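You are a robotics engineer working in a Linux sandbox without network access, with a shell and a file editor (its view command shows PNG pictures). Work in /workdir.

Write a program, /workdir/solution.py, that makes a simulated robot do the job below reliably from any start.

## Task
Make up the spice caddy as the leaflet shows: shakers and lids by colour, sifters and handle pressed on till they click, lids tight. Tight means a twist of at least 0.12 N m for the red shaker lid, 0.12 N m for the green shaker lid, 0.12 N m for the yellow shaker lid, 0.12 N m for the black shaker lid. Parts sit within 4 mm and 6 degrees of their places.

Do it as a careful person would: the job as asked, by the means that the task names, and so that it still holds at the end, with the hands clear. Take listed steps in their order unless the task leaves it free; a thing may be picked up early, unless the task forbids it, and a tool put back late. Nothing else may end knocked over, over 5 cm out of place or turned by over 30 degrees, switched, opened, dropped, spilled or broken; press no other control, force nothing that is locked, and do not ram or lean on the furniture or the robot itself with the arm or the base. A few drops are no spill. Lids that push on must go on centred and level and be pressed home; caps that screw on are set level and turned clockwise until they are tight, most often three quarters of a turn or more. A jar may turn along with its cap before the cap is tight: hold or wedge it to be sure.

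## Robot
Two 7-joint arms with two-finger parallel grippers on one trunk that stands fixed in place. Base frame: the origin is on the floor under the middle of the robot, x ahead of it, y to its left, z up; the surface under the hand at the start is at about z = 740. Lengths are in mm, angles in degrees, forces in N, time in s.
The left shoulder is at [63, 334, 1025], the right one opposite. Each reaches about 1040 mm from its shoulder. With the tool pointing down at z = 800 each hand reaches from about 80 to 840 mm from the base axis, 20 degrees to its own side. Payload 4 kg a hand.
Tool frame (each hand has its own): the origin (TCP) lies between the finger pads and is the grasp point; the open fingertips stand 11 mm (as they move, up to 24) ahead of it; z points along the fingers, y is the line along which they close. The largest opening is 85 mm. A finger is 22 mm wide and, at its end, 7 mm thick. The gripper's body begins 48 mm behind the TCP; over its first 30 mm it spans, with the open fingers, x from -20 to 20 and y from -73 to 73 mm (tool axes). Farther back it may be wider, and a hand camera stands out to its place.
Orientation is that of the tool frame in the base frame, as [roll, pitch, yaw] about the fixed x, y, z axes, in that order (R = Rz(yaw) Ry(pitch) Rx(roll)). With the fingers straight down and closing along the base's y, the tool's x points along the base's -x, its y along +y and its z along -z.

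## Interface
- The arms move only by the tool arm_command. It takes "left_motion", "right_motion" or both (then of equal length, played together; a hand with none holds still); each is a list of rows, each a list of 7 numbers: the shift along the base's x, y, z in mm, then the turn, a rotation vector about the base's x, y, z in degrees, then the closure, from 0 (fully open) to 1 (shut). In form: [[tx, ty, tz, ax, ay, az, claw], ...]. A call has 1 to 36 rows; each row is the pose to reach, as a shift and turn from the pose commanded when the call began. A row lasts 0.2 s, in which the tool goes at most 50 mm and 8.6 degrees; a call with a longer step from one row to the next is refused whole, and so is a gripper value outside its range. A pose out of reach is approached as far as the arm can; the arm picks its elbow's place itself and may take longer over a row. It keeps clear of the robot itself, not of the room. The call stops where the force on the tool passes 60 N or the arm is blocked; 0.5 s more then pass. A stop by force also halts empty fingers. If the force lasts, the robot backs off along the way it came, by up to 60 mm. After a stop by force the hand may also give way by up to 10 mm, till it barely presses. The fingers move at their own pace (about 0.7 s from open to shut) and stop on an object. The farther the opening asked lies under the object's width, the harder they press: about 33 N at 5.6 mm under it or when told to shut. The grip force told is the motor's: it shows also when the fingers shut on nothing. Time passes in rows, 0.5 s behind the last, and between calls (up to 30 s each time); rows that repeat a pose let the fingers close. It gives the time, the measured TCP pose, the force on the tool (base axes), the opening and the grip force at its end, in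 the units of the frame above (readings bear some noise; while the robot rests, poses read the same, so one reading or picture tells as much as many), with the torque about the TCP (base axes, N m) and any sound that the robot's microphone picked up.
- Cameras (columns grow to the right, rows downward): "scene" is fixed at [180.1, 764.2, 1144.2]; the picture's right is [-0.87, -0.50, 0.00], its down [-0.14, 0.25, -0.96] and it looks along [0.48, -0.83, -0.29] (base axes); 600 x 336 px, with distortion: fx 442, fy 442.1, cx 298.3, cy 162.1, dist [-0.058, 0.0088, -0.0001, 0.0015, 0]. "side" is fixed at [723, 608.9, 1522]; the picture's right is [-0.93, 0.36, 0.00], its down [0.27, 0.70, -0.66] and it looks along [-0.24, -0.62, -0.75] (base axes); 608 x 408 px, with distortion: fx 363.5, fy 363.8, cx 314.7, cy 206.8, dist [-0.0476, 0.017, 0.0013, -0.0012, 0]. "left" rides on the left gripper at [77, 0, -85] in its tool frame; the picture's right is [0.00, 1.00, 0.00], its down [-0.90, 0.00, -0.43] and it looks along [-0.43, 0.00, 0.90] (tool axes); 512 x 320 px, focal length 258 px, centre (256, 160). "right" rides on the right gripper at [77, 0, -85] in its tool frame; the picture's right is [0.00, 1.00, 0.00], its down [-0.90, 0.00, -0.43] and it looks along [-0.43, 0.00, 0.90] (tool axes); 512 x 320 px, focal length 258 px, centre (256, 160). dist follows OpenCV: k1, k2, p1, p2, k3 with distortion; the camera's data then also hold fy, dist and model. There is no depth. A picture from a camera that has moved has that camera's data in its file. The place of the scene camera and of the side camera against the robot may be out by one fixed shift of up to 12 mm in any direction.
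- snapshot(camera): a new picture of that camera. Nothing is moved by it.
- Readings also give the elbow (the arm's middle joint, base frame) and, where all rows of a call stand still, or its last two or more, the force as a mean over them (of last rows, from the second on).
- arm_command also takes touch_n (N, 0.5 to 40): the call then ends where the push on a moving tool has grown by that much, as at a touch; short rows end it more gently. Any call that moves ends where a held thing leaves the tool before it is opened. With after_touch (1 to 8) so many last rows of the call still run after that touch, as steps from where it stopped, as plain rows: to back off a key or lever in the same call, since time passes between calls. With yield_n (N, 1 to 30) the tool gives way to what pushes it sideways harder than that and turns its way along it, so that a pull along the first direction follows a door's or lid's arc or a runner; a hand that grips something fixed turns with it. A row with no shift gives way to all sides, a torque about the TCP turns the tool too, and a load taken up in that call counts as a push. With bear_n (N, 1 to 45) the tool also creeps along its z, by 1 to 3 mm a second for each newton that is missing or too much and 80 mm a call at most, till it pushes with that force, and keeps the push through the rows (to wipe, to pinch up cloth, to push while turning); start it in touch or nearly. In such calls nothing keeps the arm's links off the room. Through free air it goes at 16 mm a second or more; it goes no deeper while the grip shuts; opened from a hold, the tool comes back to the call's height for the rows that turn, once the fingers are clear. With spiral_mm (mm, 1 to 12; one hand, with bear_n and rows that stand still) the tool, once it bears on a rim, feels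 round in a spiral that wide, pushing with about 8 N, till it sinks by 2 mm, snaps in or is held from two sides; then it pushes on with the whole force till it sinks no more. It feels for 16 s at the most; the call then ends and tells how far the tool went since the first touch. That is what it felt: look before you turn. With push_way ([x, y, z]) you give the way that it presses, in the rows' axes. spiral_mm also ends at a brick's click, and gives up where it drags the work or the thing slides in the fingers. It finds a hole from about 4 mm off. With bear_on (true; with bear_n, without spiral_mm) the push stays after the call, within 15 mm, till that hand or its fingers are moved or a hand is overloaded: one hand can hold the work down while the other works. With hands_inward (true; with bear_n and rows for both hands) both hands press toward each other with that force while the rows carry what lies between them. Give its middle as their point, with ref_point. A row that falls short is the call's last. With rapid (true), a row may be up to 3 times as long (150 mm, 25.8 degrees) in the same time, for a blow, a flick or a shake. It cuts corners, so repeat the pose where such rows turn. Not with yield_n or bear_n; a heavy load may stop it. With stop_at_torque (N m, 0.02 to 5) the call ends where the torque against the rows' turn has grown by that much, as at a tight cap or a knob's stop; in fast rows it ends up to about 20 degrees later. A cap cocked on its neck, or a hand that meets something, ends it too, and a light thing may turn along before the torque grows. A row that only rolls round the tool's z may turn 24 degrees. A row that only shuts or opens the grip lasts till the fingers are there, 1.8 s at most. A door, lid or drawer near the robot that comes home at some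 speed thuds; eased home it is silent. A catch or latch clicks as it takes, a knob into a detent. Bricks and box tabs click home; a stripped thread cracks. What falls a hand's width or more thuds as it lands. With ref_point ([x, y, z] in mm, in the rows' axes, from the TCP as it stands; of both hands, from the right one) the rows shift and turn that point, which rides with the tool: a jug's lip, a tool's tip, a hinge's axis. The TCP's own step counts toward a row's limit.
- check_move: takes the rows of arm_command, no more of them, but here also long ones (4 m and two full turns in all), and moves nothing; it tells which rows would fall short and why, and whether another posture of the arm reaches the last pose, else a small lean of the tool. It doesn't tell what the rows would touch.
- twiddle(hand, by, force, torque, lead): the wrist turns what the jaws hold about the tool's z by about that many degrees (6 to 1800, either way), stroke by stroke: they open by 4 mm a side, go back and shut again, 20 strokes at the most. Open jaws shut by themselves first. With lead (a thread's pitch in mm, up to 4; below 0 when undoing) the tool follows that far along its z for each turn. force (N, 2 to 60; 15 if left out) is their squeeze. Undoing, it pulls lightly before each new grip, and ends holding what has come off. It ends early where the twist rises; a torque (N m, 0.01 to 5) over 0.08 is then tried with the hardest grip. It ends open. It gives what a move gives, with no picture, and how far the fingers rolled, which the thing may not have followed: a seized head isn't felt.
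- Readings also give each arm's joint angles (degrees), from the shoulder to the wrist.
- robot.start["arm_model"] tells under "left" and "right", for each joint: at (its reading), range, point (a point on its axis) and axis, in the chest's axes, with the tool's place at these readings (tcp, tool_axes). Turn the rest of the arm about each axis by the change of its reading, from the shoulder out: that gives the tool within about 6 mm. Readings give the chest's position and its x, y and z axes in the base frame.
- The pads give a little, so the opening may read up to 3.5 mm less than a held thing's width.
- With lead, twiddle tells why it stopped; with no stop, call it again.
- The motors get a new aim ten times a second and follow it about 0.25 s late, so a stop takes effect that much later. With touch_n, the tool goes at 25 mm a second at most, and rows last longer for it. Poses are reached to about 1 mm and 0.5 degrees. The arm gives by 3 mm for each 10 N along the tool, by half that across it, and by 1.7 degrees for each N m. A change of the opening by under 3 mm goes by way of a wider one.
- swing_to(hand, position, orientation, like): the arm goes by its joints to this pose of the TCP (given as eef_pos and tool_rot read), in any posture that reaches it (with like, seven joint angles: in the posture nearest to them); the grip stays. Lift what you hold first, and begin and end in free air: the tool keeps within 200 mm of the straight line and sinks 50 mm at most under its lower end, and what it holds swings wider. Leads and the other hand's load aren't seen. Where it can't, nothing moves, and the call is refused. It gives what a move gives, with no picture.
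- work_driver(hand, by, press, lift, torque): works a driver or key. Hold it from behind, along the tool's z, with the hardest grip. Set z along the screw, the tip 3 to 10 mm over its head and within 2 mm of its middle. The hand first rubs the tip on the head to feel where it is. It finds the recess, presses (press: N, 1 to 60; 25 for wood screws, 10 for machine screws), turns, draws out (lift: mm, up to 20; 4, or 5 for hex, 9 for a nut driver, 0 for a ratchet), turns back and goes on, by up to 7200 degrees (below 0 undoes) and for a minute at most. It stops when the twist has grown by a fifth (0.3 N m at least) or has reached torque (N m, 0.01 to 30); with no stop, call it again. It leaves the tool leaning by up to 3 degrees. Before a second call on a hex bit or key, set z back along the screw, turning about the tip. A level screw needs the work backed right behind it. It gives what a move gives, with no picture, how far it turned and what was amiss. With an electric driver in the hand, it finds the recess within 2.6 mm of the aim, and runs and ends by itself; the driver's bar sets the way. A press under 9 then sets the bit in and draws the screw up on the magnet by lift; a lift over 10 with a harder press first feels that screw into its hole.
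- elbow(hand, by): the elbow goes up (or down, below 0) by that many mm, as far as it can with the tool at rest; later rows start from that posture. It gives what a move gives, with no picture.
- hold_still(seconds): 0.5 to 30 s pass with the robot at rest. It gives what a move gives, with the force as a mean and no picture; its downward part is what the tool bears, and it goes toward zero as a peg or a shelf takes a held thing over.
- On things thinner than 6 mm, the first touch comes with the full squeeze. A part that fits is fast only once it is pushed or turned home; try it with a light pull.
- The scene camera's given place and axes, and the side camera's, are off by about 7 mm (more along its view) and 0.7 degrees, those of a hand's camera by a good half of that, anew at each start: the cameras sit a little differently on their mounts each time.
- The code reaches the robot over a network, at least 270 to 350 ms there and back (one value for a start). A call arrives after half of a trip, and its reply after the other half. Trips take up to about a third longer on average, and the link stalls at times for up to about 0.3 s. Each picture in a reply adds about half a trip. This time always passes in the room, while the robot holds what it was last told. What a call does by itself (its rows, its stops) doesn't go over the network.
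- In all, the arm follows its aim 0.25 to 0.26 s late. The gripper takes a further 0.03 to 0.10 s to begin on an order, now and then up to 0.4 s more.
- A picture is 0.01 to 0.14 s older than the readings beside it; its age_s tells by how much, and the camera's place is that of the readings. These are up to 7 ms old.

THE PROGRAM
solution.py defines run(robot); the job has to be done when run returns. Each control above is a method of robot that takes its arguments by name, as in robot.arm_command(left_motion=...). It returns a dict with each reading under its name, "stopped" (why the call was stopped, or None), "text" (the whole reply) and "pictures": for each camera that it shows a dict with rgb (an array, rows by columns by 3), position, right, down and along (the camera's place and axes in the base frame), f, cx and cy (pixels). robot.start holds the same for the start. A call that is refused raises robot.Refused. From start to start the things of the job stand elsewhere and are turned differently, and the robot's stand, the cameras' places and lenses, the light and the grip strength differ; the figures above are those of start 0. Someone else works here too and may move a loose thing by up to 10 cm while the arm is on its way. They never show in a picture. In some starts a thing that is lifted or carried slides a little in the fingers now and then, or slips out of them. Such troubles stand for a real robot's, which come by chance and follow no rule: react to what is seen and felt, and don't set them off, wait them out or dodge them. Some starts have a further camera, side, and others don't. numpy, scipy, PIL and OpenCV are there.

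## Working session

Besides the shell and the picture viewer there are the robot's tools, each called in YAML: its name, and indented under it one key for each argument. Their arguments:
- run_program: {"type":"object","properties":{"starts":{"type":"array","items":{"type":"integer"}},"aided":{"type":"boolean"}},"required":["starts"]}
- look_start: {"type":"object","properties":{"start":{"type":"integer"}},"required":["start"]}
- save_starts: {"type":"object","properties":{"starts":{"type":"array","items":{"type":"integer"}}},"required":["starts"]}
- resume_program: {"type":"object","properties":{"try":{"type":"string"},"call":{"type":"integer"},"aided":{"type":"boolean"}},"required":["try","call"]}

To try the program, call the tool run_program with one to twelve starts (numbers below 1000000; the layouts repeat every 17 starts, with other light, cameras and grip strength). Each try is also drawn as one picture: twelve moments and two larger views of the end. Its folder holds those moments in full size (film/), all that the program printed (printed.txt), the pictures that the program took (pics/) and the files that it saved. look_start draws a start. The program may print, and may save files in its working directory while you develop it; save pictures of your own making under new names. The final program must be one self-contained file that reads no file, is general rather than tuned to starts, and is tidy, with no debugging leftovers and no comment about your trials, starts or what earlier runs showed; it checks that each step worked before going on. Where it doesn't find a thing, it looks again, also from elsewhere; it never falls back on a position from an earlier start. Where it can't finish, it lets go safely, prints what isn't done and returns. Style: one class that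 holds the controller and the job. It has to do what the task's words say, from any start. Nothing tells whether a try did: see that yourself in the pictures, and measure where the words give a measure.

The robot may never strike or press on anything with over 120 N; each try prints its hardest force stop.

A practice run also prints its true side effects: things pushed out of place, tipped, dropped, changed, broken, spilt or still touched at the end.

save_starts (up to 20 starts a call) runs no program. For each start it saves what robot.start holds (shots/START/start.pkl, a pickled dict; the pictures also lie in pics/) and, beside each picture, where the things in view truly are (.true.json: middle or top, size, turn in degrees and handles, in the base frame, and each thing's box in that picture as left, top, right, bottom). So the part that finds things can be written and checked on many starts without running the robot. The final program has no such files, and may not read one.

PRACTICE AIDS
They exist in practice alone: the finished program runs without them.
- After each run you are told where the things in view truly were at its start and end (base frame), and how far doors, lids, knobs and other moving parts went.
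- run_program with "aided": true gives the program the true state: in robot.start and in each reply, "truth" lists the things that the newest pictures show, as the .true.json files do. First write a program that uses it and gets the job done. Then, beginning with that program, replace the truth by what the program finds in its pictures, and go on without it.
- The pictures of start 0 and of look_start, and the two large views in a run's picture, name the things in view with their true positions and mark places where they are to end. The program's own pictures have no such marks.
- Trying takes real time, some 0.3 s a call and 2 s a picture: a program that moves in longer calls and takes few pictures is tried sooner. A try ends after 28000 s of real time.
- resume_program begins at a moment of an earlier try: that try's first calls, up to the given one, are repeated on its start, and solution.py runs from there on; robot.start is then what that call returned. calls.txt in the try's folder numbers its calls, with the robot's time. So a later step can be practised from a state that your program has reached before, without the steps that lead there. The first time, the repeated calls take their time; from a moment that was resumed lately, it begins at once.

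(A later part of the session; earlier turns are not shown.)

```bash
cd /workdir && ls && wc -l src/* && cat build.sh && cat src/e_job.py
```

```text
__pycache__
bias.py
build.sh
cal.pkl
collect.py
colstat.py
crop.py
data
dev.py
dv.py
ed.py
ex_base.py
geo.py
ih.py
jt.py
lay.py
lg.sh
mont.py
mv.py
o1.txt
o2.txt
pics
pm.py
recal.py
rp.py
runs
short.sh
shots
solution.py
src
src_v1
src_v2
src_v3
src_v4
st.sh
start0
t1.py
t2.py
t3.py
t4.py
t4a.txt
t4b.txt
t5.py
t6.py
t7.py
t8.py
t9.py
v
vis0.py
x1.py
x10.py
x11.py
x12.py
x13.py
x14.py
x15.py
x2.py
x3.py
x4.py
x5.py
x6.py
x7.py
x8.py
x9.py
   80 src/a_head.py
  124 src/b_geo.py
  454 src/c_vis.py
  179 src/d_arm.py
  774 src/e_job.py
   21 src/o_data.py
   15 src/o_drop.py
   23 src/o_flip.py
    1 src/o_handle.py
    5 src/o_slip.py
    3 src/o_topple.py
   83 src/z_dev.py
 1762 total
cd /workdir/src; if [ "$1" = final ]; then cat a_head.py b_geo.py c_vis.py d_arm.py e_job.py > ../solution.py; else cat a_head.py b_geo.py c_vis.py d_arm.py e_job.py z_dev.py $1 > ../solution.py; fi; cd ..; python3 -m py_compile solution.py && wc -l solution.py


# ---------------------------------------------------------------- the job

class CaddyMaker:
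    """Makes up the caddy with one hand at a time. A step that goes wrong raises RuntimeError and is tried again."""

    def __init__(self, robot):
        self.robot = robot
        self.state = robot.start
        self.hand = "left"  # the hand at work; the other one is parked
        self.aim = self.pose()  # the pose that it was last told to take
        self.opening = WIDE
        self.held = None  # the thing in it, in the tool frame
        self.clicked = False
        self.mount = {hand: np.zeros(6) for hand in SIDE}
        self.tone = {hand: np.zeros(3, np.float32) for hand in SIDE}
        self.caddy = None
        self.trays = []
        self.loose = []
        self.fitted = []  # (kind, colour of the pocket)
        self.failed = []  # grasps that did not take
        self.depth = np.full(PLAN.shape[:2], -1000.0)
        self.wall = -np.inf  # y of the wall at the table's right end

    # ------------------------------------------------------------ moving

    def pose(self):
        rot = Rotation.from_euler("xyz", self.state[f"{self.hand}_tool_rot"], degrees=True).as_matrix()
        return np.array(self.state[f"{self.hand}_eef_pos"], float), rot

    def width(self):
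        return self.state[f"{self.hand}_grip_width"]

    def force(self):
        return np.linalg.norm(self.state[f"{self.hand}_contact_force"])

    def upright(self):
        """The tool pointing straight down, with the fingers closing the way that they do now."""
        return down(heading(self.aim[1][:, 1]) - 90)

    def command(self, poses, **options):
        """Plays the poses as rows and keeps track of the aim; returns whether a touch ended them."""
        start, facing = self.aim
        rows = [np.r_[pos - start, rotvec(rot @ facing.T), 1 - self.opening / WIDE].tolist() for pos, rot in poses]
        self.state = self.robot.arm_command(**{f"{self.hand}_motion": rows}, **options)
        self.clicked |= "heard: snap" in self.state["text"]
        stopped = self.state["stopped"] or ""
        touched = "as was asked" in stopped
        (pos, rot), (here, now) = poses[-1], self.pose()
        if touched:
            way = unit(pos - start)
            pos = start + way * ((here - start) @ way)
        astray = np.linalg.norm(here - pos) > 4 + self.force()
        trust = 1.0 if astray or "bear_n" in options or (stopped and not touched) else 0.15 * (self.force() < 4)
        self.aim = pos + trust * (here - pos), spin(trust * rotvec(now @ rot.T)) @ rot
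        if any(fault in stopped for fault in FAULTS):
            raise RuntimeError(f"the {self.hand} hand {stopped}")
        return touched

    def grip(self, opening):
        aim, self.opening = self.aim, min(opening, WIDE)
        self.command([aim] * 2)
        self.aim = aim

    def move(self, pos, rot, pace=40.0, touch=None):
        """Goes straight to a pose, by pace mm a row. With touch, returns whether that force ended the move."""
        poses = path(self.hand, self.aim, (pos, rot), pace, eased=not touch) + [(pos, rot)] * 2
        options = {"touch_n": touch} if touch else {}
        touched = any(self.command(poses[first:first + 36], **options) for first in range(0, len(poses), 36))
        if not touched and np.linalg.norm(self.aim[0] - pos) > 15:
            raise RuntimeError(f"the {self.hand} hand fell short of its aim")
        return touched

    def lower(self, pos, rot, pace=5.0):
        """Goes down through what should be free air."""
        if self.move(pos, rot, pace, touch=6):
            self.rise(20)
            raise RuntimeError(f"the {self.hand} hand met something on its way down")

    def rise(self, height, pace=15.0):
        self.move(*raised(self.hand, *self.aim, self.aim[0][2] + height), pace)

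    def body(self, opening):
        """Points on the hand and on what it holds, in the tool frame."""
        if self.held is None:
            return hand_points(opening)
        return np.r_[hand_points(self.width()), hull(self.held), hull(self.held) + UP * SLIDE]

    def travel(self, pos, rot, opening=None):
        """Goes to a pose by way of the lowest level that clears everything."""
        points = self.body(max(self.width(), opening or 0))
        for level in itertools.count(max(self.aim[0][2], pos[2]), 8):
            stops = route(self.hand, self.aim, (pos, rot), level)
            swept = np.array([p + points @ r.T for leg in zip(stops, stops[1:])
                              for p, r in path(self.hand, *leg, pace=15, eased=False)])
            if level > 1000 or (swept[..., 2].min() > TABLE + 10 and self.room(swept) > 8):
                break
        if level > self.aim[0][2] + 2:
            self.move(*stops[0])
        self.opening = opening or self.opening
        for stop in stops[1:]:
            self.move(*stop)
        if level > pos[2] + 35:
            self.move(pos + UP * 25, rot)
        if level > pos[2] + 2:
            self.lower(pos, rot)

    def swing_to(self, pos, pitch, yaw, joints):
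        """Goes to a pose by the joints, in the posture nearest to the given one."""
        self.state = self.robot.swing_to(hand=self.hand, position=list(pos), orientation=[180, pitch, yaw], like=joints)
        self.aim = self.pose()
        if self.state["stopped"]:
            raise RuntimeError(f"the {self.hand} hand {self.state['stopped']}")

    def swing_home(self):
        """Brings the arm into the elbow-up posture that the straight moves keep."""
        self.swing_to((430, 320 * SIDE[self.hand], 1050), 0, -90 * SIDE[self.hand], REACHING_DOWN)

    def unfold(self):
        for hand in ("right", "left"):
            self.switch(hand)
            self.swing_home()

    def park(self):
        self.travel(np.array(PARKING[self.hand]), down(90 * SIDE[self.hand]), opening=WIDE)

    def switch(self, hand, held=None):
        """Goes on with that hand, and leaves the other one as it is."""
        self.hand, self.held = hand, held
        self.aim, self.opening = self.pose(), WIDE if held is None else 0

    def use(self, hand):
        if hand != self.hand:
            self.park()
            self.switch(hand)

    def can_take(self, hand, pos, rot, stretch):
        """Whether the arm reaches a pose without coming near the wall or the parked hand."""
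        arm, parked = posture(hand, pos, rot), np.array(PARKING[OTHER[hand]][:2])
        apart = min(np.linalg.norm(point[:2] - parked) for point in (pos, arm.wrist, arm.elbow)) > 200
        return apart and min(arm.elbow[1], arm.wrist[1]) > self.wall + 70 and reachable(hand, pos, rot, stretch)

    # ------------------------------------------------------------ what stands where

    def seat(self, kind, colour=None):
        """A part as it sits in the finished caddy."""
        xy = (0, 0) if kind == "handle" else POCKETS[colour]
        return thing(kind, colour, placed(self.caddy, (*xy, SEAT[kind])), self.caddy.rot)

    def parts(self):
        return [self.seat(*part) for part in self.fitted]

    def things(self):
        return ([self.caddy] + self.parts() if self.caddy else []) + self.trays + self.loose

    def room(self, points):
        """The least distance of the points from the things and from what stands round the table."""
        depth = on_plan(self.depth, points)
        over = (points[..., 2] - TABLE - 100 - 2 * np.maximum(depth, 0)) / 2
        near = [item for item in self.things() if np.linalg.norm(points - item.pos, axis=-1).min() < 230]
        return min(gaps(points, near).min(), np.maximum(-depth, over).min(), points[..., 1].min() - self.wall)

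    def floor(self, points):
        """The height of what a thing at each of these places rests on."""
        def over(item, halves):
            return (abs((points[..., :2] - item.pos[:2]) @ item.rot[:2, :2]) < halves).all(-1)

        height = TRAY_FLOOR * np.any([over(tray, TRAY_HALVES[tray.colour]) for tray in self.trays], 0)
        height = np.where(over(self.caddy, CADDY_HALF), CADDY_HEIGHT, height)
        for colour in POCKETS:
            inside = NECK if ("shaker", colour) in self.fitted else SEAT["shaker"]
            height = np.where(over(self.seat("shaker", colour), 14), inside, height)
        return TABLE + height

    def grounded(self, item):
        """The thing resting on its floor, if it nearly does; the handle may stand in its block or lean on it."""
        floor = self.floor(middle(item))
        drop = hull(item)[:, 2].min() - floor
        return rested(item, floor) if floor < TABLE + NECK and -8 < drop < (0 if item.kind == "handle" else 6) else item

    def known(self, kind, colour):
        return [item for item in self.loose if item.kind == kind and item.colour in (colour, None)]

    def replace(self, old, new):
        self.loose = [item for item in self.loose if item is not old] + [new] * (new is not None)
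        return new

    def carried(self):
        tcp, tool = self.pose()
        return moved(self.held, tcp + tool @ self.held.pos, tool @ self.held.rot)

    def note_held(self, item):
        tcp, tool = self.pose()
        self.held = moved(item, (item.pos - tcp) @ tool, tool.T @ item.rot)

    def slant(self):
        """The angle between the tool and the axis of the thing that it holds."""
        return angle(self.held.rot[:, 2], -UP)

    def holds_well(self):
        """Whether the held thing sits in the fingers so that it can be put in."""
        nearest, farthest = HOLDS[self.held.kind]
        return self.slant() < (5 if self.held.kind == "sifter" else 11) and nearest < self.held.pos[2] < farthest

    # ------------------------------------------------------------ looking

    def look(self):
        picture = self.robot.snapshot(camera=self.hand)["pictures"][self.hand]
        view = make_view(picture, *self.pose(), self.width(), self.mount[self.hand])
        view.tones -= self.tone[self.hand]
        return view

    def look_from(self, target, height, yaws):
        """Pictures of a place from above, with the hand turned to each of those yaws that it can take."""
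        views = []
        for yaw in yaws:
            pose = within_reach(self.hand, np.array([*target[:2], TABLE + 30]), height, down(yaw * SIDE[self.hand]))
            if pose:
                self.travel(*pose, opening=WIDE if self.held is None else None)
                views.append(self.look())
        return views

    def scan(self):
        """Pictures of the hand's half of the table."""
        side, views = SIDE[self.hand], []
        for y, lean in SCAN[self.hand]:
            self.travel(np.array([600, y, 980.0]), down(90 * side, lean), opening=WIDE)
            views.append(self.look())
        return views

    def calibrate(self, views):
        """Finds the camera's true place on the hand from views of the caddy; returns the views put right."""
        for yaw, height in ((50, 155), (120, 100), (190, 125), (260, 100)):
            views = views + self.look_from(self.caddy.pos, height, [yaw])
        found = moved(self.caddy, self.caddy.pos, self.caddy.rot, mount=self.mount[self.hand])
        for reach in (14.0, 4.0):
            found = fit(seeing(views, found), found, (10, 10, 0, 0, 0, 5), reach, mount=found.mount)
        if found.support < 0.6:
            raise RuntimeError(f"the {self.hand} camera does not agree with the caddy's outline")
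        self.caddy, self.mount[self.hand] = found, found.mount
        return [mounted(view, found.mount) for view in views]

    def survey(self):
        """Finds the caddy, the trays, the free table and all the parts."""
        scans = {}
        for hand in ("left", "right"):
            self.use(hand)
            scans[hand] = self.scan()
            tone = table_tone(scans[hand])
            self.tone[hand] += tone
            for view in scans[hand]:
                view.tones -= tone
        everywhere = np.ones(PLAN.shape[:2], bool)
        found = [item for views in scans.values() for item in search(views, "caddy", None, everywhere, count=2)]
        if not found:
            raise RuntimeError("the caddy is not to be seen")
        self.caddy, self.trays, self.loose, views = max(found, key=lambda item: item.rating), [], [], []
        for hand in ("left", "right"):
            self.use(hand)
            views += self.calibrate(scans[hand])
        for shape in TRAY_HALVES:
            free = ~np.any([footprint(item, 40) for item in self.things()], 0)
            self.trays += [tray for tray in search(views, "tray", shape, free, count=2)[:1] if tray.rating > 0.35]
        self.depth = surroundings(views, self.things())
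        self.wall = np.median(PLAN[0, (self.depth[80:180] < 0).argmax(1), 1])
        for kind, colour in [(kind, colour) for kind in ("shaker", "lid") for colour in POCKETS] + [("sifter", None)] * 4:
            self.replace(None, self.spot(views, kind, colour))
        for i, tray in enumerate(self.trays):
            if tray.colour == "long":
                self.trays[i] = tray = with_block(views, tray)
                views += self.look_from(placed(tray, -Y * BLOCK_PLACE), 180, (70, 130))
        self.replace(None, self.spot(views, "handle", None))

    def unclaimed(self, kind, but):
        """The cells of the plan where a missing part may be: not those of the loose things, or of its own kind."""
        taken = [item for item in self.loose if item is not but] + [part for part in self.parts() if part.kind == kind]
        return ~np.any([self.depth >= 0] + [footprint(item, 2) for item in taken], 0)

    def spot(self, views, kind, colour, but=None):
        """The best match in the views for a thing that stands on the table or a tray; or None."""
        found = search(masked(views, self.parts()), kind, colour, self.unclaimed(kind, but) & ~footprint(self.caddy, 5))
        return self.grounded(found[0]) if found and found[0].rating > BELIEF[kind] else None

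    def spot_fallen(self, views, kind, colour, but):
        """The best match in the views for a thing that may lie any way up, and on the caddy too; or None."""
< truncated lines 366-541 >
...        for yaw in range(0, 360, 30):
                pos, rot, item = self.resting_pose(place, yaw)
                if self.floor(place) == TABLE and all(self.can_take(self.hand, pos + UP * z, rot, 700) for z in (0, 100)):
                    ease = worth - strain(self.hand, pos, rot) - turn_between(rot, self.aim[1]) / 60
                    ease += 2 * min(self.room(pos + self.body(0) @ rot.T), 10) + self.plan_grasp(item, [self.hand]).worth
                    if ease > best.worth:
                        best = Record(place=place, yaw=yaw, worth=ease)
        if best.worth == -np.inf:
            raise RuntimeError(f"there is no room to set the {self.held.kind} down")
        return best.place, best.yaw

    def land(self):
        """Lowers the held thing till it rests on something, lets go of it and returns it."""
        (pos, rot), item = self.aim, self.carried()
        pos = pos - UP * (hull(item)[:, 2].min() - self.floor(middle(item)))
        if not self.move(pos + UP * 5, rot, pace=3, touch=3):
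            self.move(pos - UP * 10, rot, pace=1, touch=3)
        item = self.carried()
        self.release()
        item = self.replace(None, rested(item, self.floor(middle(item))))
        self.rise(50)
        return item

    def set_down(self):
        """Rests the held thing on free table and returns it."""
        place, yaw = self.resting_place()
        pos, rot, _ = self.resting_pose(place, yaw)
        self.travel(pos + UP * (SLIDE + 12), rot)
        self.check_held()
        pos, rot, _ = self.resting_pose(place, yaw)
        self.move(pos + UP * (SLIDE + 8), rot)
        return self.land()

    def hand_over(self):
        """Holds a handle that was taken lying upright, for the other hand to take it by the knob."""
        giver, taker = self.hand, OTHER[self.hand]
        ahead = unit((HANDOVER[giver] - SHOULDER[giver]) * (1, 1, 0))
        self.travel(SHOULDER[giver] + ahead * 450 + UP * 25, down(heading(-ahead)))
        try:
            self.swing_to(HANDOVER[giver].tolist(), -90, float(heading(ahead)), REACHING_AHEAD)
            self.check_held()
        except (RuntimeError, self.robot.Refused):
            self.swing_home()
            raise
        given, item = self.held, self.replace(None, self.carried())
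        self.switch(taker)
        try:
            item = self.approach(item, self.plan_grasp(item, [taker]))
            if self.held is None:
                raise RuntimeError("the other hand does not get hold of the handle")
            taken, given = self.held, None
            self.switch(giver)
            self.grip(50)
            self.switch(taker, taken)
            self.move(self.aim[0] + ahead * 40, self.aim[1], pace=10)
        finally:
            self.replace(item, None)
            self.move(np.array([520.0, 370 * SIDE[taker], self.aim[0][2]]), self.aim[1])
            taken = self.held
            self.switch(giver, given)
            self.swing_home()
            if given is None:
                self.switch(taker, taken)

    def fetch(self, kind, colour):
        """Brings a thing into a hand, fit to be put in; one that sits badly is set down and taken anew."""
        known = self.known(kind, colour) or [self.find_again(kind, colour)]
        item = max(known, key=lambda item: self.plan_grasp(item).worth)
        for _ in range(7):
            self.grasp(item)
            self.rise(28, pace=8)
            self.check_held()
            if kind == "handle" and angle(self.held.rot[:, 2], X) < 25:
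                self.hand_over()
            if self.holds_well():
                return
            item = self.set_down()
        raise RuntimeError(f"the {kind} does not come upright")

    def empty_hand(self):
        """After a setback: sets down what the hand still holds, or notes where it fell."""
        if self.held is not None and self.width() > 8:
            try:
                self.set_down()
            except RuntimeError:
                if self.held is None or self.width() < 8:
                    raise
                self.land()
        elif self.held is not None:
            fallen, self.held = self.carried(), None
            self.find_again(fallen.kind, fallen.colour, fallen)
        elif self.opening == 0:
            self.grip(self.width() + 14)

    # ------------------------------------------------------------ the steps

    def bring_caddy_near(self):
        """Slides the empty caddy, held by the wall between two pockets, to where both hands reach all of it."""
        self.use("left" if self.caddy.pos[1] > 40 else "right")
        self.track_caddy(self.look_from(self.caddy.pos, 130, [90]))
        shifts = self.caddy_route()
        if shifts is None:
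            return
        grasps = [(placed(self.caddy, spin(UP * wall) @ X * 46 + UP * 40),
                   down(heading(self.caddy.rot[:, 0]) + wall + flip, lean), abs(lean))
                  for wall in range(0, 360, 90) for flip in (0, 180) for lean in (0, -10, 10, -20, 20)]
        grasps = [(pos, rot, lean + pos[0] / 10 + strain(self.hand, pos, rot)) for pos, rot, lean in grasps
                  if all(reachable(self.hand, pos + shift + UP * z, rot) for shift in (0, *shifts) for z in (0, 50))]
        if not grasps:
            raise RuntimeError("the caddy is out of reach")
        pos, rot, _ = min(grasps, key=lambda grasp: grasp[2])
        self.travel(pos + UP * 45, rot, opening=66)
        before = self.caddy
        self.track_caddy([self.look()])
        if np.linalg.norm(self.caddy.pos - before.pos) > 4:
            raise RuntimeError("the caddy has moved")
        self.lower(pos, rot, pace=3)
        self.grip(0)
        if abs(self.width() - 44) > 4:
            raise RuntimeError("the fingers missed the caddy's wall")
        for shift in shifts:
            self.move(pos + shift, rot, pace=12)
        self.caddy = moved(self.caddy, self.caddy.pos + shifts[-1], self.caddy.rot)
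        self.grip(66)
        self.rise(50)
        self.track_caddy(self.look_from(self.caddy.pos, 130, [90]))

    def caddy_route(self):
        """Two shifts that lead the caddy past everything to a roomy place near the robot; None if it may stay."""
        taken = np.any([footprint(item, 0) for item in self.trays + self.loose], 0)
        free = np.minimum(ndimage.distance_transform_edt(~taken) * CELL, -self.depth)
        rim = rectangle(CADDY_HALF, CADDY_HALF, 0, 19, share=19 / 18)[0] @ self.caddy.rot.T

        def room(shifts):
            return on_plan(free, self.caddy.pos + shifts[..., None, :] + rim).min(-1)

        shifts = lattice(np.arange(-330, 101, 10), np.arange(-200, 201, 10), [0])
        goals = self.caddy.pos + shifts
        stretch = np.max([np.hypot(*(goals - shoulder)[:, :2].T) for shoulder in SHOULDER.values()], 0)
        worth = (np.minimum(room(shifts), 45) - np.maximum(stretch - 590, 0) - 0.3 * np.maximum(450 - goals[:, 0], 0)
                 - 0.03 * np.linalg.norm(shifts, axis=1) - 5 * shifts.any(1))
        needed = min(room(np.zeros(3)) - 2, 8)
        along = np.linspace(0, 1, 30)[:, None, None]
        for shift in shifts[np.argsort(-worth)]:
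            if not shift.any():
                return None
            corners = np.r_[[shift / 2], lattice(np.linspace(shift[0], 0, 6), np.arange(-60, 61, 10), [0])]
            least = np.minimum(room(along * corners), room(corners + along * (shift - corners))).min(0)
            if least.max() > needed:
                return [corners[np.minimum(least, 25).argmax()], shift]
        return None

    def bring_over(self, kind, colour):
        """Carries the held part over its seat, lines it up by sight, and returns the tool's pose for the seat."""
        def aim(yaw):
            return self.holding_pose(seat.pos, heading(seat.rot[:, 0]) + yaw)

        def worth(yaw):
            pos, rot = aim(yaw)
            inward = unit(self.caddy.pos - pos)[:2] @ rot[:2, 0]
            room = self.room(pos + hand_points(self.width() + 10) @ rot.T + UP * free / 2)
            out_of_reach = not reachable(self.hand, pos + hover, rot, 722)
            return min(room, 6) + 3 * inward - strain(self.hand, pos, rot) - 100 * out_of_reach

        free = FITS[kind][0]
        hover, seat = UP * (free + SLIDE + 5), self.seat(kind, colour)
        for _ in range(4):
            yaw = max(range(0, 360, 90 if kind == "shaker" else 15), key=worth)
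            pos, rot = aim(yaw)
            self.travel(pos + hover, rot)
            view = self.check_held()
            if not self.holds_well():
                raise RuntimeError(f"the {kind} has slid in the fingers")
            self.track_caddy([view])
            seat = self.seat(kind, colour)
            if np.linalg.norm((aim(yaw)[0] - self.aim[0])[:2]) < 8:
                if kind == "lid":
                    seat.pos += self.play(masked([view], [self.carried()]), colour)
                pos, rot = aim(yaw)
                self.lower(pos + UP * free, rot, pace=3)
                return pos, rot
        raise RuntimeError("the caddy does not keep still")

    def play(self, views, colour):
        """How far a shaker stands off the middle of its pocket, as its sifter shows."""
        seat = self.seat("sifter", colour)
        found = fit(views, seat, (1, 1, 0.1, 0, 0, 0), 4.0)
        return (found.pos - seat.pos) * (1, 1, 0) * (found.support > 0.3)

    def push(self, pos, rot, force):
        """Goes down toward a pose, and past it, till the tool bears with so much force."""
        self.move(pos - UP * (3 + force / 3), rot, pace=1, touch=force)

    def insert(self, kind, colour):
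        """Puts the held part in, feeling round for the way where it catches."""
        def entered():
            return self.clicked or self.carried().pos[2] < TABLE + SEAT[kind] + home

        free, home, force = FITS[kind]
        self.clicked = False
        for _ in range(TRIES):
            pos, rot = self.bring_over(kind, colour)
            for feeling in (False, False, True, True):
                if feeling:
                    self.command([self.aim] * 2, bear_n=force, spiral_mm=3, push_way=[0, 0, -1])
                else:
                    self.push(pos, rot, force)
                if not entered():
                    self.check_held()
                if entered():
                    return
            self.rise(pos[2] + free + 8 - self.aim[0][2], pace=6)
        raise RuntimeError(f"the {kind} does not go in")

    def put_in(self, kind, colour):
        """Gets a part onto its seat and keeps hold of it; one that is seen to have fallen there upright is left."""
        seat = self.seat(kind, colour)
        for item in self.known(kind, colour):
            if item.support > 0 and not askew(item) and (abs(item.pos - seat.pos) < (4, 4, 9)).all():
                self.replace(item, None)
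                return
        self.fetch(kind, None if kind == "sifter" else colour)
        self.insert(kind, colour)

    def press_home(self, kind, colour):
        """Presses a part that has gone in till it clicks: held between the fingers, or else with their tips."""
        seat = self.seat(kind, colour)
        if self.held is not None:
            if not self.clicked:
                self.push(self.aim[0] - UP * (self.carried().pos - seat.pos), self.aim[1], 20)
            self.release()
        if not self.clicked:
            loose = self.replace(None, thing(kind, None, seat.pos + UP * 2))
            pos = placed(seat, UP * (HEIGHT[kind] + tip_lead(0)))
            self.travel(pos + UP * 15, self.upright(), opening=4)
            self.push(pos - UP * 10, self.aim[1], 28)
            if not self.clicked:
                self.rise(40)
                raise RuntimeError(f"the {kind} does not click")
            self.replace(loose, None)

    def twiddle(self, turn, **options):
        """Turns the lid between the fingers, following its thread; returns the robot's report."""
        self.state = self.robot.twiddle(hand=self.hand, by=turn, force=20, lead=3 if turn > 0 else -3, **options)
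        self.aim, self.opening = self.pose(), self.width()
        return self.state

    def tighten(self, colour):
        """Takes the lid, which rests on its neck, anew along the shaker's axis and screws it tight."""
        seat = self.seat("lid", colour)
        if self.held is None:
            self.travel(seat.pos + UP * 60, self.upright(), opening=58)
        self.grip(58)
        self.held = None
        self.move(seat.pos + UP * 31, self.upright(), pace=6)
        report = self.twiddle(720, torque=0.2)
        tight = "rose to the torque" in report["text"] and abs(report["fingers rolled"]) > 180
        if not tight:
            self.replace(None, moved(seat, seat.pos + UP * 4, seat.rot))
            self.twiddle(-abs(report["fingers rolled"]) - 60)
            self.grip(58)
            self.rise(55)
            raise RuntimeError("the lid does not come tight")

    def install(self, kind, colour=None):
        """Puts a part in and makes it fast, then draws the hand clear of it."""
        if (kind, colour) in self.fitted:
            return
        self.put_in(kind, colour)
        if kind == "lid":
            self.tighten(colour)
        elif kind != "shaker":
            self.press_home(kind, colour)
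        elif self.held is not None:
            self.release()
        self.fitted.append((kind, colour))
        self.clicked = False
        self.rise(55)

    def inspect(self):
        """Looks at the finished caddy from two sides; the sifters are hidden under the lids."""
        views = self.look_from(self.caddy.pos, 170, (50, 140))
        self.track_caddy(views)
        for seat in self.parts():
            if seat.kind in ("lid", "handle"):
                found = settle(views, seat, 3.0, rise=3.0)
                if found.support < 0.3 or np.linalg.norm(found.pos - seat.pos) > 5:
                    print(f"not seen in its place: the {name(seat.kind, seat.colour)}")

    def attempt(self, step, *arguments):
        """Runs a step, again after a setback; returns whether it worked."""
        for _ in range(ATTEMPTS):
            try:
                self.empty_hand()
                step(*arguments)
                return True
            except (RuntimeError, ValueError, self.robot.Refused) as setback:
                print("setback in", step.__name__, *arguments, f"({setback})")
        return False

    def run(self):
        steps = [(self.unfold,), (self.survey,), (self.bring_caddy_near,)]
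        steps += [(self.install, kind, colour) for kind in ("shaker", "sifter", "lid") for colour in POCKETS]
        steps += [(self.install, "handle"), (self.inspect,)]
        while steps and self.attempt(*steps[0]):
            steps.pop(0)
        self.attempt(self.park)
        for step, *arguments in steps:
            print("not done:", step.__name__, *arguments)


def run(robot):
    CaddyMaker(robot).run()
```

```bash
cd /workdir && sed -n 284,466p src/e_job.py
```

```text
    def spot_fallen(self, views, kind, colour, but):
        """The best match in the views for a thing that may lie any way up, and on the caddy too; or None."""
        floor, allowed = self.floor(PLAN), self.unclaimed(kind, but)
        others = [item for item in self.things() if item is not but]
        best, most = None, BELIEF[kind]
        for level in np.unique(floor):
            cells = allowed & ndimage.binary_dilation(floor == level, iterations=6)
            clear = masked(views, [part for part in self.parts() if hull(part)[:, 2].max() > level + 20])
            found = [right_way_up(clear, item) for item in search(clear, kind, colour, cells, level, count=2)]
            if kind != "handle":
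                found += search_fallen(clear, kind, colour, cells, level)
            for item in found:
                core = middle(item) + 0.6 * (hull(item) - middle(item))
                rests = -7 < hull(item)[:, 2].min() - level < 12 and on_plan(cells, middle(item)[None]).all()
                leans = abs(wrap(angle(item.rot[:, 2], UP), 90)) > 4
                worth = item.rating * min(item.shown / (1.5 if askew(item) else 0.6), 1)
                worth += -0.15 * leans if askew(item) else 0.08
                apart = level == TABLE + NECK or gaps(core, others).min() > -1
                if rests and apart and item.rating > BELIEF[kind] and worth > most:
                    best, most = self.grounded(item), worth
        return best

    def find_again(self, kind, colour, last=None):
        """Looks round the place where a thing was last, then over the whole table; takes a close look if it fell."""
        def found_in(views):
            item = self.spot_fallen(views, kind, colour, last) if views else None
            if item is not None and askew(item):
                close = self.look_from(middle(item), 150, (40, 90, 140))
                return self.spot_fallen(close or views, kind, colour, last)
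            return item

        found = None if last is None else found_in(self.look_from(middle(last), 180, (40, 90, 140)))
        for hand in (self.hand, OTHER[self.hand]):
            if found is None:
                self.use(hand)
                found = found_in(self.scan())
        if self.replace(last, found) is None:
            raise RuntimeError(f"the {name(kind, colour)} is not to be seen")
        return found

    def track_caddy(self, views):
        """Brings the caddy's pose up to date from the views, looking again from above if it has gone."""
        def located(views):
            return settle(views, self.caddy, 4.0, blockers=self.parts() + ([self.carried()] if self.held else []))

        found = located(views)
        if found.support < 0.55:
            views = self.look_from(self.caddy.pos, 190, (70, 130))
            self.caddy = (search(views, "caddy", None, self.depth < 0, count=2) + [self.caddy])[0]
            found = located(views)
        if found.support < 0.45:
            raise RuntimeError("the caddy is not to be seen")
        self.caddy = found

    def check_held(self):
        """Takes a picture, measures how the held thing sits in the fingers and returns the picture."""
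        if self.width() < 8:
            raise RuntimeError(f"the {self.held.kind} is no longer in the hand")
        view = self.look()
        found = in_hand(view, self.carried())
        if found.support > 0.35:
            self.note_held(found)
        return view

    # ------------------------------------------------------------ taking and setting down

    def plan_grasp(self, item, hands=tuple(SIDE)):
        """The grasp with the most room round the fingers, with little lean and the wrist at ease."""
        best = Record(hand=self.hand, pos=item.pos, rot=item.rot, worth=-np.inf)
        others = [other for other in self.things() if other is not item]
        for pos, rot, cost in grasp_choices(item, self.floor(middle(item))):
            if best.worth > 15 - cost:
                break
            for hand in hands:
                if not (self.can_take(hand, pos, rot, 720) and reachable(hand, pos + UP * 30, rot, 724)):
                    continue
                ease = -cost - strain(hand, pos, rot) - 3 * (hand != self.hand) - max(-SIDE[hand] * pos[1], 0) / 25
                ease -= 6 * sum(old.hand == hand and np.linalg.norm(old.pos - pos) < 20
                                and turn_between(old.rot, rot) < 25 for old in self.failed)
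                for gap in (18, 13, 8):
                    if best.worth < ease + gap:
                        opening = girth(item) + gap
                        way = np.outer((0, 20, 45), way_up(rot))
                        room = self.room(pos + hand_points(opening) @ rot.T + way[:, None])
                        room = min(room, gaps(pos + hand_points(girth(item)) @ rot.T, others).min())
                        worth = ease + 2 * min(room, 7.5) + 3 * min(room - 2, 0)
                        if worth > best.worth:
                            best = Record(hand=hand, pos=pos, rot=rot, opening=opening, room=room, worth=worth)
        return best

    def above(self, plan, top):
        """The planned pose, drawn up till the fingertips are at that height."""
        level = top - (hand_points(plan.opening) @ plan.rot[2]).min()
        return raised(plan.hand, plan.pos + way_up(plan.rot) * (level - plan.pos[2]), plan.rot, level)

    def grasp(self, item):
        """Shuts the fingers of the hand that is best placed on a loose thing, following it if it has been moved."""
        for _ in range(4):
            plan = self.plan_grasp(item)
            self.use(plan.hand)
            try:
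                item = self.approach(item, plan)
            finally:
                self.failed += [plan] * (self.held is None)
            if self.held is not None:
                return
            item = self.find_again(item.kind, item.colour, item)
        raise RuntimeError(f"the fingers do not get round the {item.kind}")

    def approach(self, item, plan):
        """Goes over a loose thing, looks, and takes it if it is still there; returns it as it was last seen."""
        if plan.worth == -np.inf:
            raise RuntimeError(f"the {item.kind} is out of reach")
        top = max(hull(other)[:, 2].max() for other in self.loose if np.linalg.norm(other.pos - item.pos) < 60)
        self.travel(*self.above(plan, top + 14), opening=plan.opening)
        seen = settle([self.look()], item, 5.0)
        if seen.support > 0.45:
            item = self.replace(item, seen)
            better = self.plan_grasp(item, [self.hand])
            if better.worth > -np.inf:
                if turn_between(better.rot, plan.rot) > 12:
                    self.travel(*self.above(better, top + 14))
                self.descend_on(item, better)
        return item

    def descend_on(self, item, plan):
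        """Lowers the open fingers round a thing and shuts them; if they do not hold it, draws them back."""
        self.opening = plan.opening
        top = hull(item)[:, 2].max()
        self.move(*self.above(plan, top + 5))
        self.move(plan.pos, plan.rot, pace=3, touch=4)
        if self.aim[0][2] < plan.pos[2] + 2.5:
            seen = settle([self.look()], item, 4.0)
            if seen.support > 0.35 and np.linalg.norm(middle(seen) - middle(item)) < 4:
                self.grip(0)
                if -3.5 < self.width() - girth(item) < 1.6:
                    self.replace(item, None)
                    self.note_held(seen)
                    axis = unit(self.held.rot[:, 2] * (1, 0, 1))
                    foot = middle(self.held) * (1, 0, 1) - axis * HEIGHT[item.kind] / 2
                    self.held = moved(seen, foot, np.c_[np.cross(Y, axis), Y, axis])
                    return
                self.grip(plan.opening)
        self.move(*self.above(plan, top + 15), pace=15)

    def release(self):
        """Eases off and opens the fingers."""
        if self.force() > 4:
            self.move(self.pose()[0], self.aim[1])
        self.grip(self.width() + 11)
        self.held = None

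    def holding_pose(self, foot, yaw, tilt=0):
        """The tool's pose, at about this yaw, that puts the held thing's foot there, tilted so far from upright."""
        axis = down(yaw) @ self.held.rot[:, 2]
        rot = spin(unit(swing(axis, UP)) * (angle(axis, UP) - tilt)) @ down(yaw)
        if self.held.kind == "shaker" and not tilt:
            rot = spin(UP * -wrap(heading(rot @ self.held.rot[:, 0]) - yaw, 90)) @ rot
        return foot - rot @ self.held.pos, rot

    def resting_pose(self, place, yaw):
        """The tool's pose that rests the held thing on the table, as near to upright as it can; and that thing."""
        _, rot = self.holding_pose(place, yaw, resting_tilt(self.slant()))
        item = moved(self.held, rot @ self.held.pos, rot @ self.held.rot)
        pos = place - [*middle(item)[:2], hull(item)[:, 2].min()]
        return pos, rot, moved(item, item.pos + pos, item.rot)

    def resting_place(self):
        """A roomy place on the table, and a yaw, at which the held thing can be set down and taken anew."""
        places = lattice(np.arange(380, 700, 40), SIDE[self.hand] * np.arange(-80, 520, 40), [TABLE])
        room = np.minimum(gaps(places + UP * 6, self.things()), -on_plan(self.depth, places))
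        worths = np.minimum(room, 60 + HEIGHT[self.held.kind] / 2) / 4 - np.linalg.norm(places - self.aim[0], axis=1) / 60
        worths -= np.maximum(self.wall + 300 - places[:, 1], 0) / 10
        best = Record(worth=-np.inf)
        for rank, (worth, place) in enumerate(sorted(zip(worths, places), key=lambda pair: -pair[0])):
            if rank >= 12 and best.worth > -np.inf:
                break
            for yaw in range(0, 360, 30):
                pos, rot, item = self.resting_pose(place, yaw)
                if self.floor(place) == TABLE and all(self.can_take(self.hand, pos + UP * z, rot, 700) for z in (0, 100)):
                    ease = worth - strain(self.hand, pos, rot) - turn_between(rot, self.aim[1]) / 60
                    ease += 2 * min(self.room(pos + self.body(0) @ rot.T), 10) + self.plan_grasp(item, [self.hand]).worth
```

```bash
cd /workdir && cat src/a_head.py src/o_flip.py src/z_dev.py ed.py; ls runs | tail -20; grep -h -A3 "TW" runs/017_start68*/log.txt | cut -c1-400 | head -60
```

```text
"""Makes up the spice caddy: shakers, sifters, lids, then the handle.

Lengths are in mm, angles in degrees, forces in N. Everything is found with the
two hand cameras, which are first calibrated against the caddy's top face.
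"""
import itertools
from types import SimpleNamespace as Record

import cv2
import numpy as np
from scipy import ndimage
from scipy.spatial.transform import Rotation

X, Y, UP = np.eye(3)
TABLE = 740.0
TRAY_FLOOR, TRAY_RIM = 4.0, 12.0
CADDY_HALF, CADDY_HEIGHT = 90.0, 34.0
POCKETS = {"red": (-46, 46), "green": (-46, -46), "yellow": (46, 46), "black": (46, -46)}
TRAY_HALVES = {"long": (95, 160), "square": (100, 100)}
HEIGHT = {"caddy": CADDY_HEIGHT, "tray": TRAY_RIM, "shaker": 88.0, "sifter": 11.0, "lid": 25.0, "handle": 145.0}
SPICE_SPAN = 5.3, 60.0
CAPS, CAP_WALL = ("sifter", "lid"), 2.4
SEAT = {"shaker": 8.0, "sifter": 88.5, "lid": 78.5, "handle": 14.0}  # of a fitted part's foot, over the table
NECK = 85.0  # of the foot of a cap that lies loose on a fitted shaker, over the table
BLOCK_PLACE, BLOCK_HALF, BLOCK_HEIGHT = 115.0, 20.0, 28.0  # the handle's stand on the long tray
RADIUS = {"shaker": 23.0, "sifter": 19.0, "lid": 23.5, "handle": 15.0}

SIDE, OTHER = {"left": 1, "right": -1}, {"left": "right", "right": "left"}
SHOULDER = {hand: np.array([60, 330 * side, 1025.0]) for hand, side in SIDE.items()}
UPPER_ARM, FOREARM, WRIST_TO_TCP = 420.8, 314.5, 309.5
WIDE = 85.0
PARKING = {"left": (400.0, 480.0, 980.0), "right": (400.0, -340.0, 980.0)}
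SCAN = {"left": ((40, 0), (200, 0), (360, 0), (500, 0)), "right": ((-40, 0), (-190, 0), (-340, 0), (-350, 22))}  # y, lean
HANDOVER = {giver: np.array([550, -150 * side, 975.0]) for giver, side in SIDE.items()}
# Joint angles, from the shoulder out, with the fingers pointing down and with the fingers pointing ahead.
REACHING_DOWN, REACHING_AHEAD = [0, 20, 0, 100, 0, 60, 90], [44, 52, 0, 120, 0, -81, 0]
CAMERA_PLACE = np.array([77.0, 0, -85])
CAMERA_AXES = Rotation.from_euler("zy", (90, -25.4), degrees=True).as_matrix()

# Turned parts, as (radius, height over the foot).
PROFILE = {
    "sifter": np.array([(18.8, 0), (18.7, 11)], float),
    "lid": np.array([(23.2, 0), (23.1, 24.9)], float),
    "handle": np.array([(5.7, 0), (5.7, 21.9), (11.1, 22), (11, 26.3), (7.8, 34.8), (7.8, 108), (13.7, 116.3),
                        (14.8, 120.5), (14.8, 132), (14.5, 138), (7.5, 144.5), (0, 145)], float),
}

# Colours as (log red/green, log green/blue, log brightness) over the table's: mean and spread.
SHADES = {
    "table": ((0, 0, -0.1), (0.06, 0.11, 0.7)),
    "wood": ((0.14, 0.02, -0.5), (0.05, 0.12, 0.4)),
    "steel": ((-0.17, -0.32, 0.2), (0.07, 0.09, 0.9)),
    "white": ((-0.18, -0.31, 0.55), (0.06, 0.08, 0.3)),
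    "red": ((0.85, -0.22, -0.6), (0.3, 0.15, 0.6)),
    "green": ((-0.68, 0.22, -0.65), (0.2, 0.2, 0.6)),
    "yellow": ((0.02, 0.75, -0.3), (0.1, 0.25, 0.6)),
    "black": ((-0.15, -0.34, -1.1), (0.08, 0.1, 0.45)),
    "red spice": ((0.45, -0.13, -0.75), (0.2, 0.12, 0.4)),
    "green spice": ((-0.25, 0.04, -0.62), (0.07, 0.1, 0.35)),
    "yellow spice": ((-0.12, -0.05, -0.1), (0.045, 0.09, 0.35)),
    "black spice": ((-0.11, -0.21, -0.95), (0.06, 0.08, 0.3)),
}

BELIEF = {"shaker": 0.3, "sifter": 0.42, "lid": 0.38, "handle": 0.25}  # the least rating of a thing that is there
MOUTH = {"sifter": 0.1, "lid": 0.2}  # how much brighter than its inside a cap's mouth is at least, as a logarithm
# Where a standing and a lying thing are pinched: (distance from its foot, distance from the fingertips, cost).
PINCHES = {"shaker": [(61, 22, 0)], "sifter": [(7, 5, 0)], "lid": [(12, 5, 0), (16, 5, 2)], "handle": [(127, 8, 0)]}
LYING_PINCHES = {"shaker": [(40, 14, 2), (50, 14, 0)], "sifter": [(5.5, 6, 0)], "lid": [(12.5, 7, 0)],
                 "handle": [(along, 7, abs(along - 75) / 8) for along in range(45, 101, 5)]}
# How a part goes in: (height over its seat where it is still free, height where it has gone in, push).
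FITS = {"shaker": (30, 4, 6), "sifter": (11, 4, 20), "lid": (25, 7, 5), "handle": (24, 12, 5)}
# How far ahead of the TCP a held part's foot may lie: nearer, the fingers are in the way; farther, it may swing.
HOLDS = {"shaker": (50, 74), "sifter": (20, 50), "lid": (15.5, 60), "handle": (100, 180)}
SLIDE = 20.0  # room left under a carried thing, which may slide in the fingers
FAULTS = ("passed its limit", "blocked", "left the tool")  # words of the robot for a move that went wrong
ATTEMPTS, TRIES = 6, 3  # at a step, and at putting a held part in

# The plan of the table that searches and free-room maps are laid out on.
CELL = 2.0
PLAN = np.stack(np.meshgrid(np.arange(250, 1000, CELL), np.arange(-760, 760, CELL), indexing="ij"), -1)
_OPT.update(skip=[4, 5, 6, 8, 9, 10, 12, 13, 14, 15, 16])
_tw = CaddyMaker.twiddle; _N = [0]
def _twiddle(s, turn, **o):
    _N[0] += 1
    if _N[0] == 1:
        turn = (720, 150, 60)[int(s.caddy.pos[1]) % 3]
        r = dict(_tw(s, turn, **o)); r["text"] = ""; return r
    r = _tw(s, turn, **o); _log("TW", r["text"][-200:].replace("\n", "|")); return r
CaddyMaker.twiddle = _twiddle
def _hook(s, step):
    if step == 7:
        item = max(s.known("sifter", None), key=lambda t: s.plan_grasp(t).worth)
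        others = [t for t in s.known("sifter", None) if t is not item]
        item = s.replace(item, turned(item, X * 180, middle(item)))
        try:
            for _ in range(3):
                s.grasp(item); s.rise(28, pace=8); s.check_held(); item = s.set_down()
                if not askew(item): break
            item = s.find_again("sifter", None, item)
        except RuntimeError as e: print("hook", e)
        _k = CaddyMaker.known
        CaddyMaker.known = lambda s, kind, colour: [t for t in _k(s, kind, colour) if not any(t is o for o in others)]
_OPT["hook"] = _hook


# ================= development only
import pickle, os, time, traceback
_LOG = open("log.txt", "w"); _REPLIES = []; _M = [None]; _TRUTH = [None]
def _r(a, n=1): return np.round(np.asarray(a, float), n).tolist()
def _log(*a):
    print(round(_M[0].state.get("t", 0)), len(_REPLIES), *a, file=_LOG, flush=True)
_NAMES = dict(red="paprika", green="oregano", yellow="garlic", black="pepper")
def _err(t):
    def same(n):
        w = n.split()
        return w[-1] == t.kind and (t.kind not in ("shaker", "lid") or w[0] in (t.colour, _NAMES[t.colour]))
    c = [u for u in _TRUTH[0] or [] if same(u["name"]) and "centre" in u]
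    if not c or t.kind == "tray": return ""
    u = min(c, key=lambda u: np.linalg.norm(middle(t) - u["centre"]))
    return f"ERR{_r(middle(t) - u['centre'])} tilt {angle(t.rot[:, 2], UP):.0f}/{u['tilt']}"
def _d(t): return f"{t.kind} {t.colour} {_r(t.pos)} z{_r(t.rot[:, 2], 3)} y{heading(t.rot[:, 0]):.1f} s{t.support:.2f} r{t.rating:.2f} {_err(t)}"
class _Robot:
    def __init__(s, robot, script=()):
        s.r, s.Refused, s.script = robot, robot.Refused, list(script)
        s.start = s.script.pop(0)[2] if s.script else robot.start
        _REPLIES.append(("start", None, s.start))
    def __getattr__(s, name):
        def call(**k):
            if s.script:
                was, _, o = s.script.pop(0); assert was == name, (was, name, len(_REPLIES))
                if isinstance(o, str): _REPLIES.append((name, k, o)); raise s.Refused(o)
            else:
                try: o = getattr(s.r, name)(**k)
                except s.Refused as e: _REPLIES.append((name, k, str(e))); _log("REFUSED", name, e); raise
            _REPLIES.append((name, k, o))
            if name == "snapshot": _TRUTH[0] = o.get("truth")
            else:
                h = k.get("hand") or ("left" if "left_motion" in k else "right")
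                x = {a: b for a, b in k.items() if "motion" not in a and a != "hand"}
                txt = [l[:150] for l in o["text"].split("\n") if any(w in l for w in ("heard", "stopped", "went", "rolled", "short"))]
                print(" ", round(o["t"]), len(_REPLIES), name[:5], h[0], _r(o[h + "_eef_pos"]), _r(o[h + "_tool_rot"], 0), "F", _r(o[h + "_contact_force"], 0), "w", o[h + "_grip_width"], x or "", *txt, file=_LOG, flush=True)
            return o
        return call
def _wrap(nm, show):
    f = globals()[nm]
    def g(*a, **k):
        o = f(*a, **k); show(o, *a, **k); return o
    globals()[nm] = g
_wrap("in_hand", lambda o, v, g: _log("in_hand", _d(o), "tool", _r((o.pos - v.tcp) @ v.tool), "d", _r((o.pos - g.pos) @ v.tool), _r(rotvec(o.rot @ g.rot.T) @ v.tool)))
_wrap("settle", lambda o, v, g, doubt=10, *a, **k: doubt < 10 and g.kind != "tray" and _log("settle", _d(o), "d", _r(o.pos - g.pos), _r(rotvec(o.rot @ g.rot.T)[2])))
def _wrapm(name, show):
    f = getattr(CaddyMaker, name)
    def g(s, *a, **k):
        if name.startswith(("install", "bring_c", "find_", "set_d", "insp", "hand_")): _log("==", name, *[x for x in a if isinstance(x, str)])
        try: o = f(s, *a, **k)
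        except RuntimeError as e:
            if not hasattr(e, "logged"): _log("!!", str(e)[:110]); e.logged = 1
            raise
        show(o, s, *a); return o
    g.__name__ = name; setattr(CaddyMaker, name, g)
for _n in ("install", "bring_caddy_near", "set_down", "hand_over", "inspect", "empty_hand"): _wrapm(_n, lambda *a: None)
_wrapm("find_again", lambda o, *a: _log("refound", _d(o)))
_wrapm("survey", lambda o, s: [_log("found", _d(t)) for t in s.things()] + [_log("mounts", _r(list(s.mount.values()), 2))])
_wrapm("descend_on", lambda o, s, t, p: _log("plan", t.kind, _r(p.pos), f"yaw {heading(p.rot[:, 1]) - 90:.0f} lean {angle(-p.rot[:, 2], UP):.0f} open {p.opening} room {p.room:.1f} worth {p.worth:.1f}", s.held is not None))
_wrapm("caddy_route", lambda o, s: _log("route", o))
_wrapm("push", lambda o, s, p, *a: _log("push", round(s.pose()[0][2] - p[2], 1)))
_wrapm("play", lambda o, s, *a: _log("play", _r(o)))
_STATES = []; _SKIP = [0]; _OPT = {}
#OPT
_attempt = CaddyMaker.attempt
def _att(s, step, *a):
    _STATES.append((len(_REPLIES) - 1, step.__name__, a, pickle.dumps({k: v for k, v in vars(s).items() if k not in ("robot", "depth")})))
    if len(_STATES) <= _SKIP[0] or len(_STATES) - 1 in _OPT.get("skip", ()): return True
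    if "hook" in _OPT: _OPT["hook"](s, len(_STATES) - 1)
    _log("-- step", len(_STATES) - 1, step.__name__, *a, "after call", len(_REPLIES) - 1)
    return _attempt(s, step, *a)
CaddyMaker.attempt = _att
def run(robot):
    t0 = time.time(); m = _M[0] = CaddyMaker(_Robot(robot))
    if os.path.exists("/workdir/resume.txt"):
        f, n = open("/workdir/resume.txt").read().split(); S, m.depth = pickle.load(open(f"/workdir/runs/{f}/states.pkl", "rb"))
        vars(m).update(pickle.loads(S[int(n)][3])); m.wall = np.median(PLAN[0, (m.depth[80:180] < 0).argmax(1), 1]); _SKIP[0] = int(n); _REPLIES.extend([("skip", None, "")] * S[int(n)][0]); _log("mounts", _r(list(m.mount.values()), 2))
    try: m.run()
    except Exception: print(traceback.format_exc()[-600:])
    pickle.dump(_REPLIES, open("replies.pkl", "wb")); pickle.dump((_STATES, m.depth), open("states.pkl", "wb"))
    print("fitted", len(m.fitted), "t", m.state["t"], "calls", len(_REPLIES), "real", round(time.time() - t0))
def sub(f,a,b,n=1):
    s=open(f).read(); assert s.count(a)==n,(f,a,s.count(a)); open(f,'w').write(s.replace(a,b))
def between(f,a,b,new):
    s=open(f).read(); i=s.index(a); j=s.index(b,i); open(f,'w').write(s[:i]+new+s[j:])
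A,B,C,D,J,Z='src/a_head.py','src/b_geo.py','src/c_vis.py','src/d_arm.py','src/e_job.py','src/z_dev.py'
014_start92
014_start93
014_start94
014_start95
014_start96
014_start97
015_start70
015_start72
015_start76
015_start81
015_start84
015_start89
016_start68
016_start71
016_start73
016_start83
017_start68
017_start71
017_start77
017_start83
658 246 TW 8.5, 1361.4]|chest position: [-0.1, 0.0, 1024.7]|chest axes: [[1.0, 0.0, 0.0], [0.0, 1.0, 0.0], [0.0, 0.0, 1.0]]|fingers rolled: -120.0|strokes: 2|stopped: it has come off its thread and is still held
  659 247 arm_c r [407.4, 16.5, 856.3] [180.0, -0.0, 35.0] F [-0.0, -0.0, -0.0] w 57.7 
  662 248 arm_c r [407.6, 17.6, 911.4] [180.0, -0.0, 35.0] F [-0.0, 0.0, 1.0] w 57.7 
662 248 !! the lid does not come tight
```

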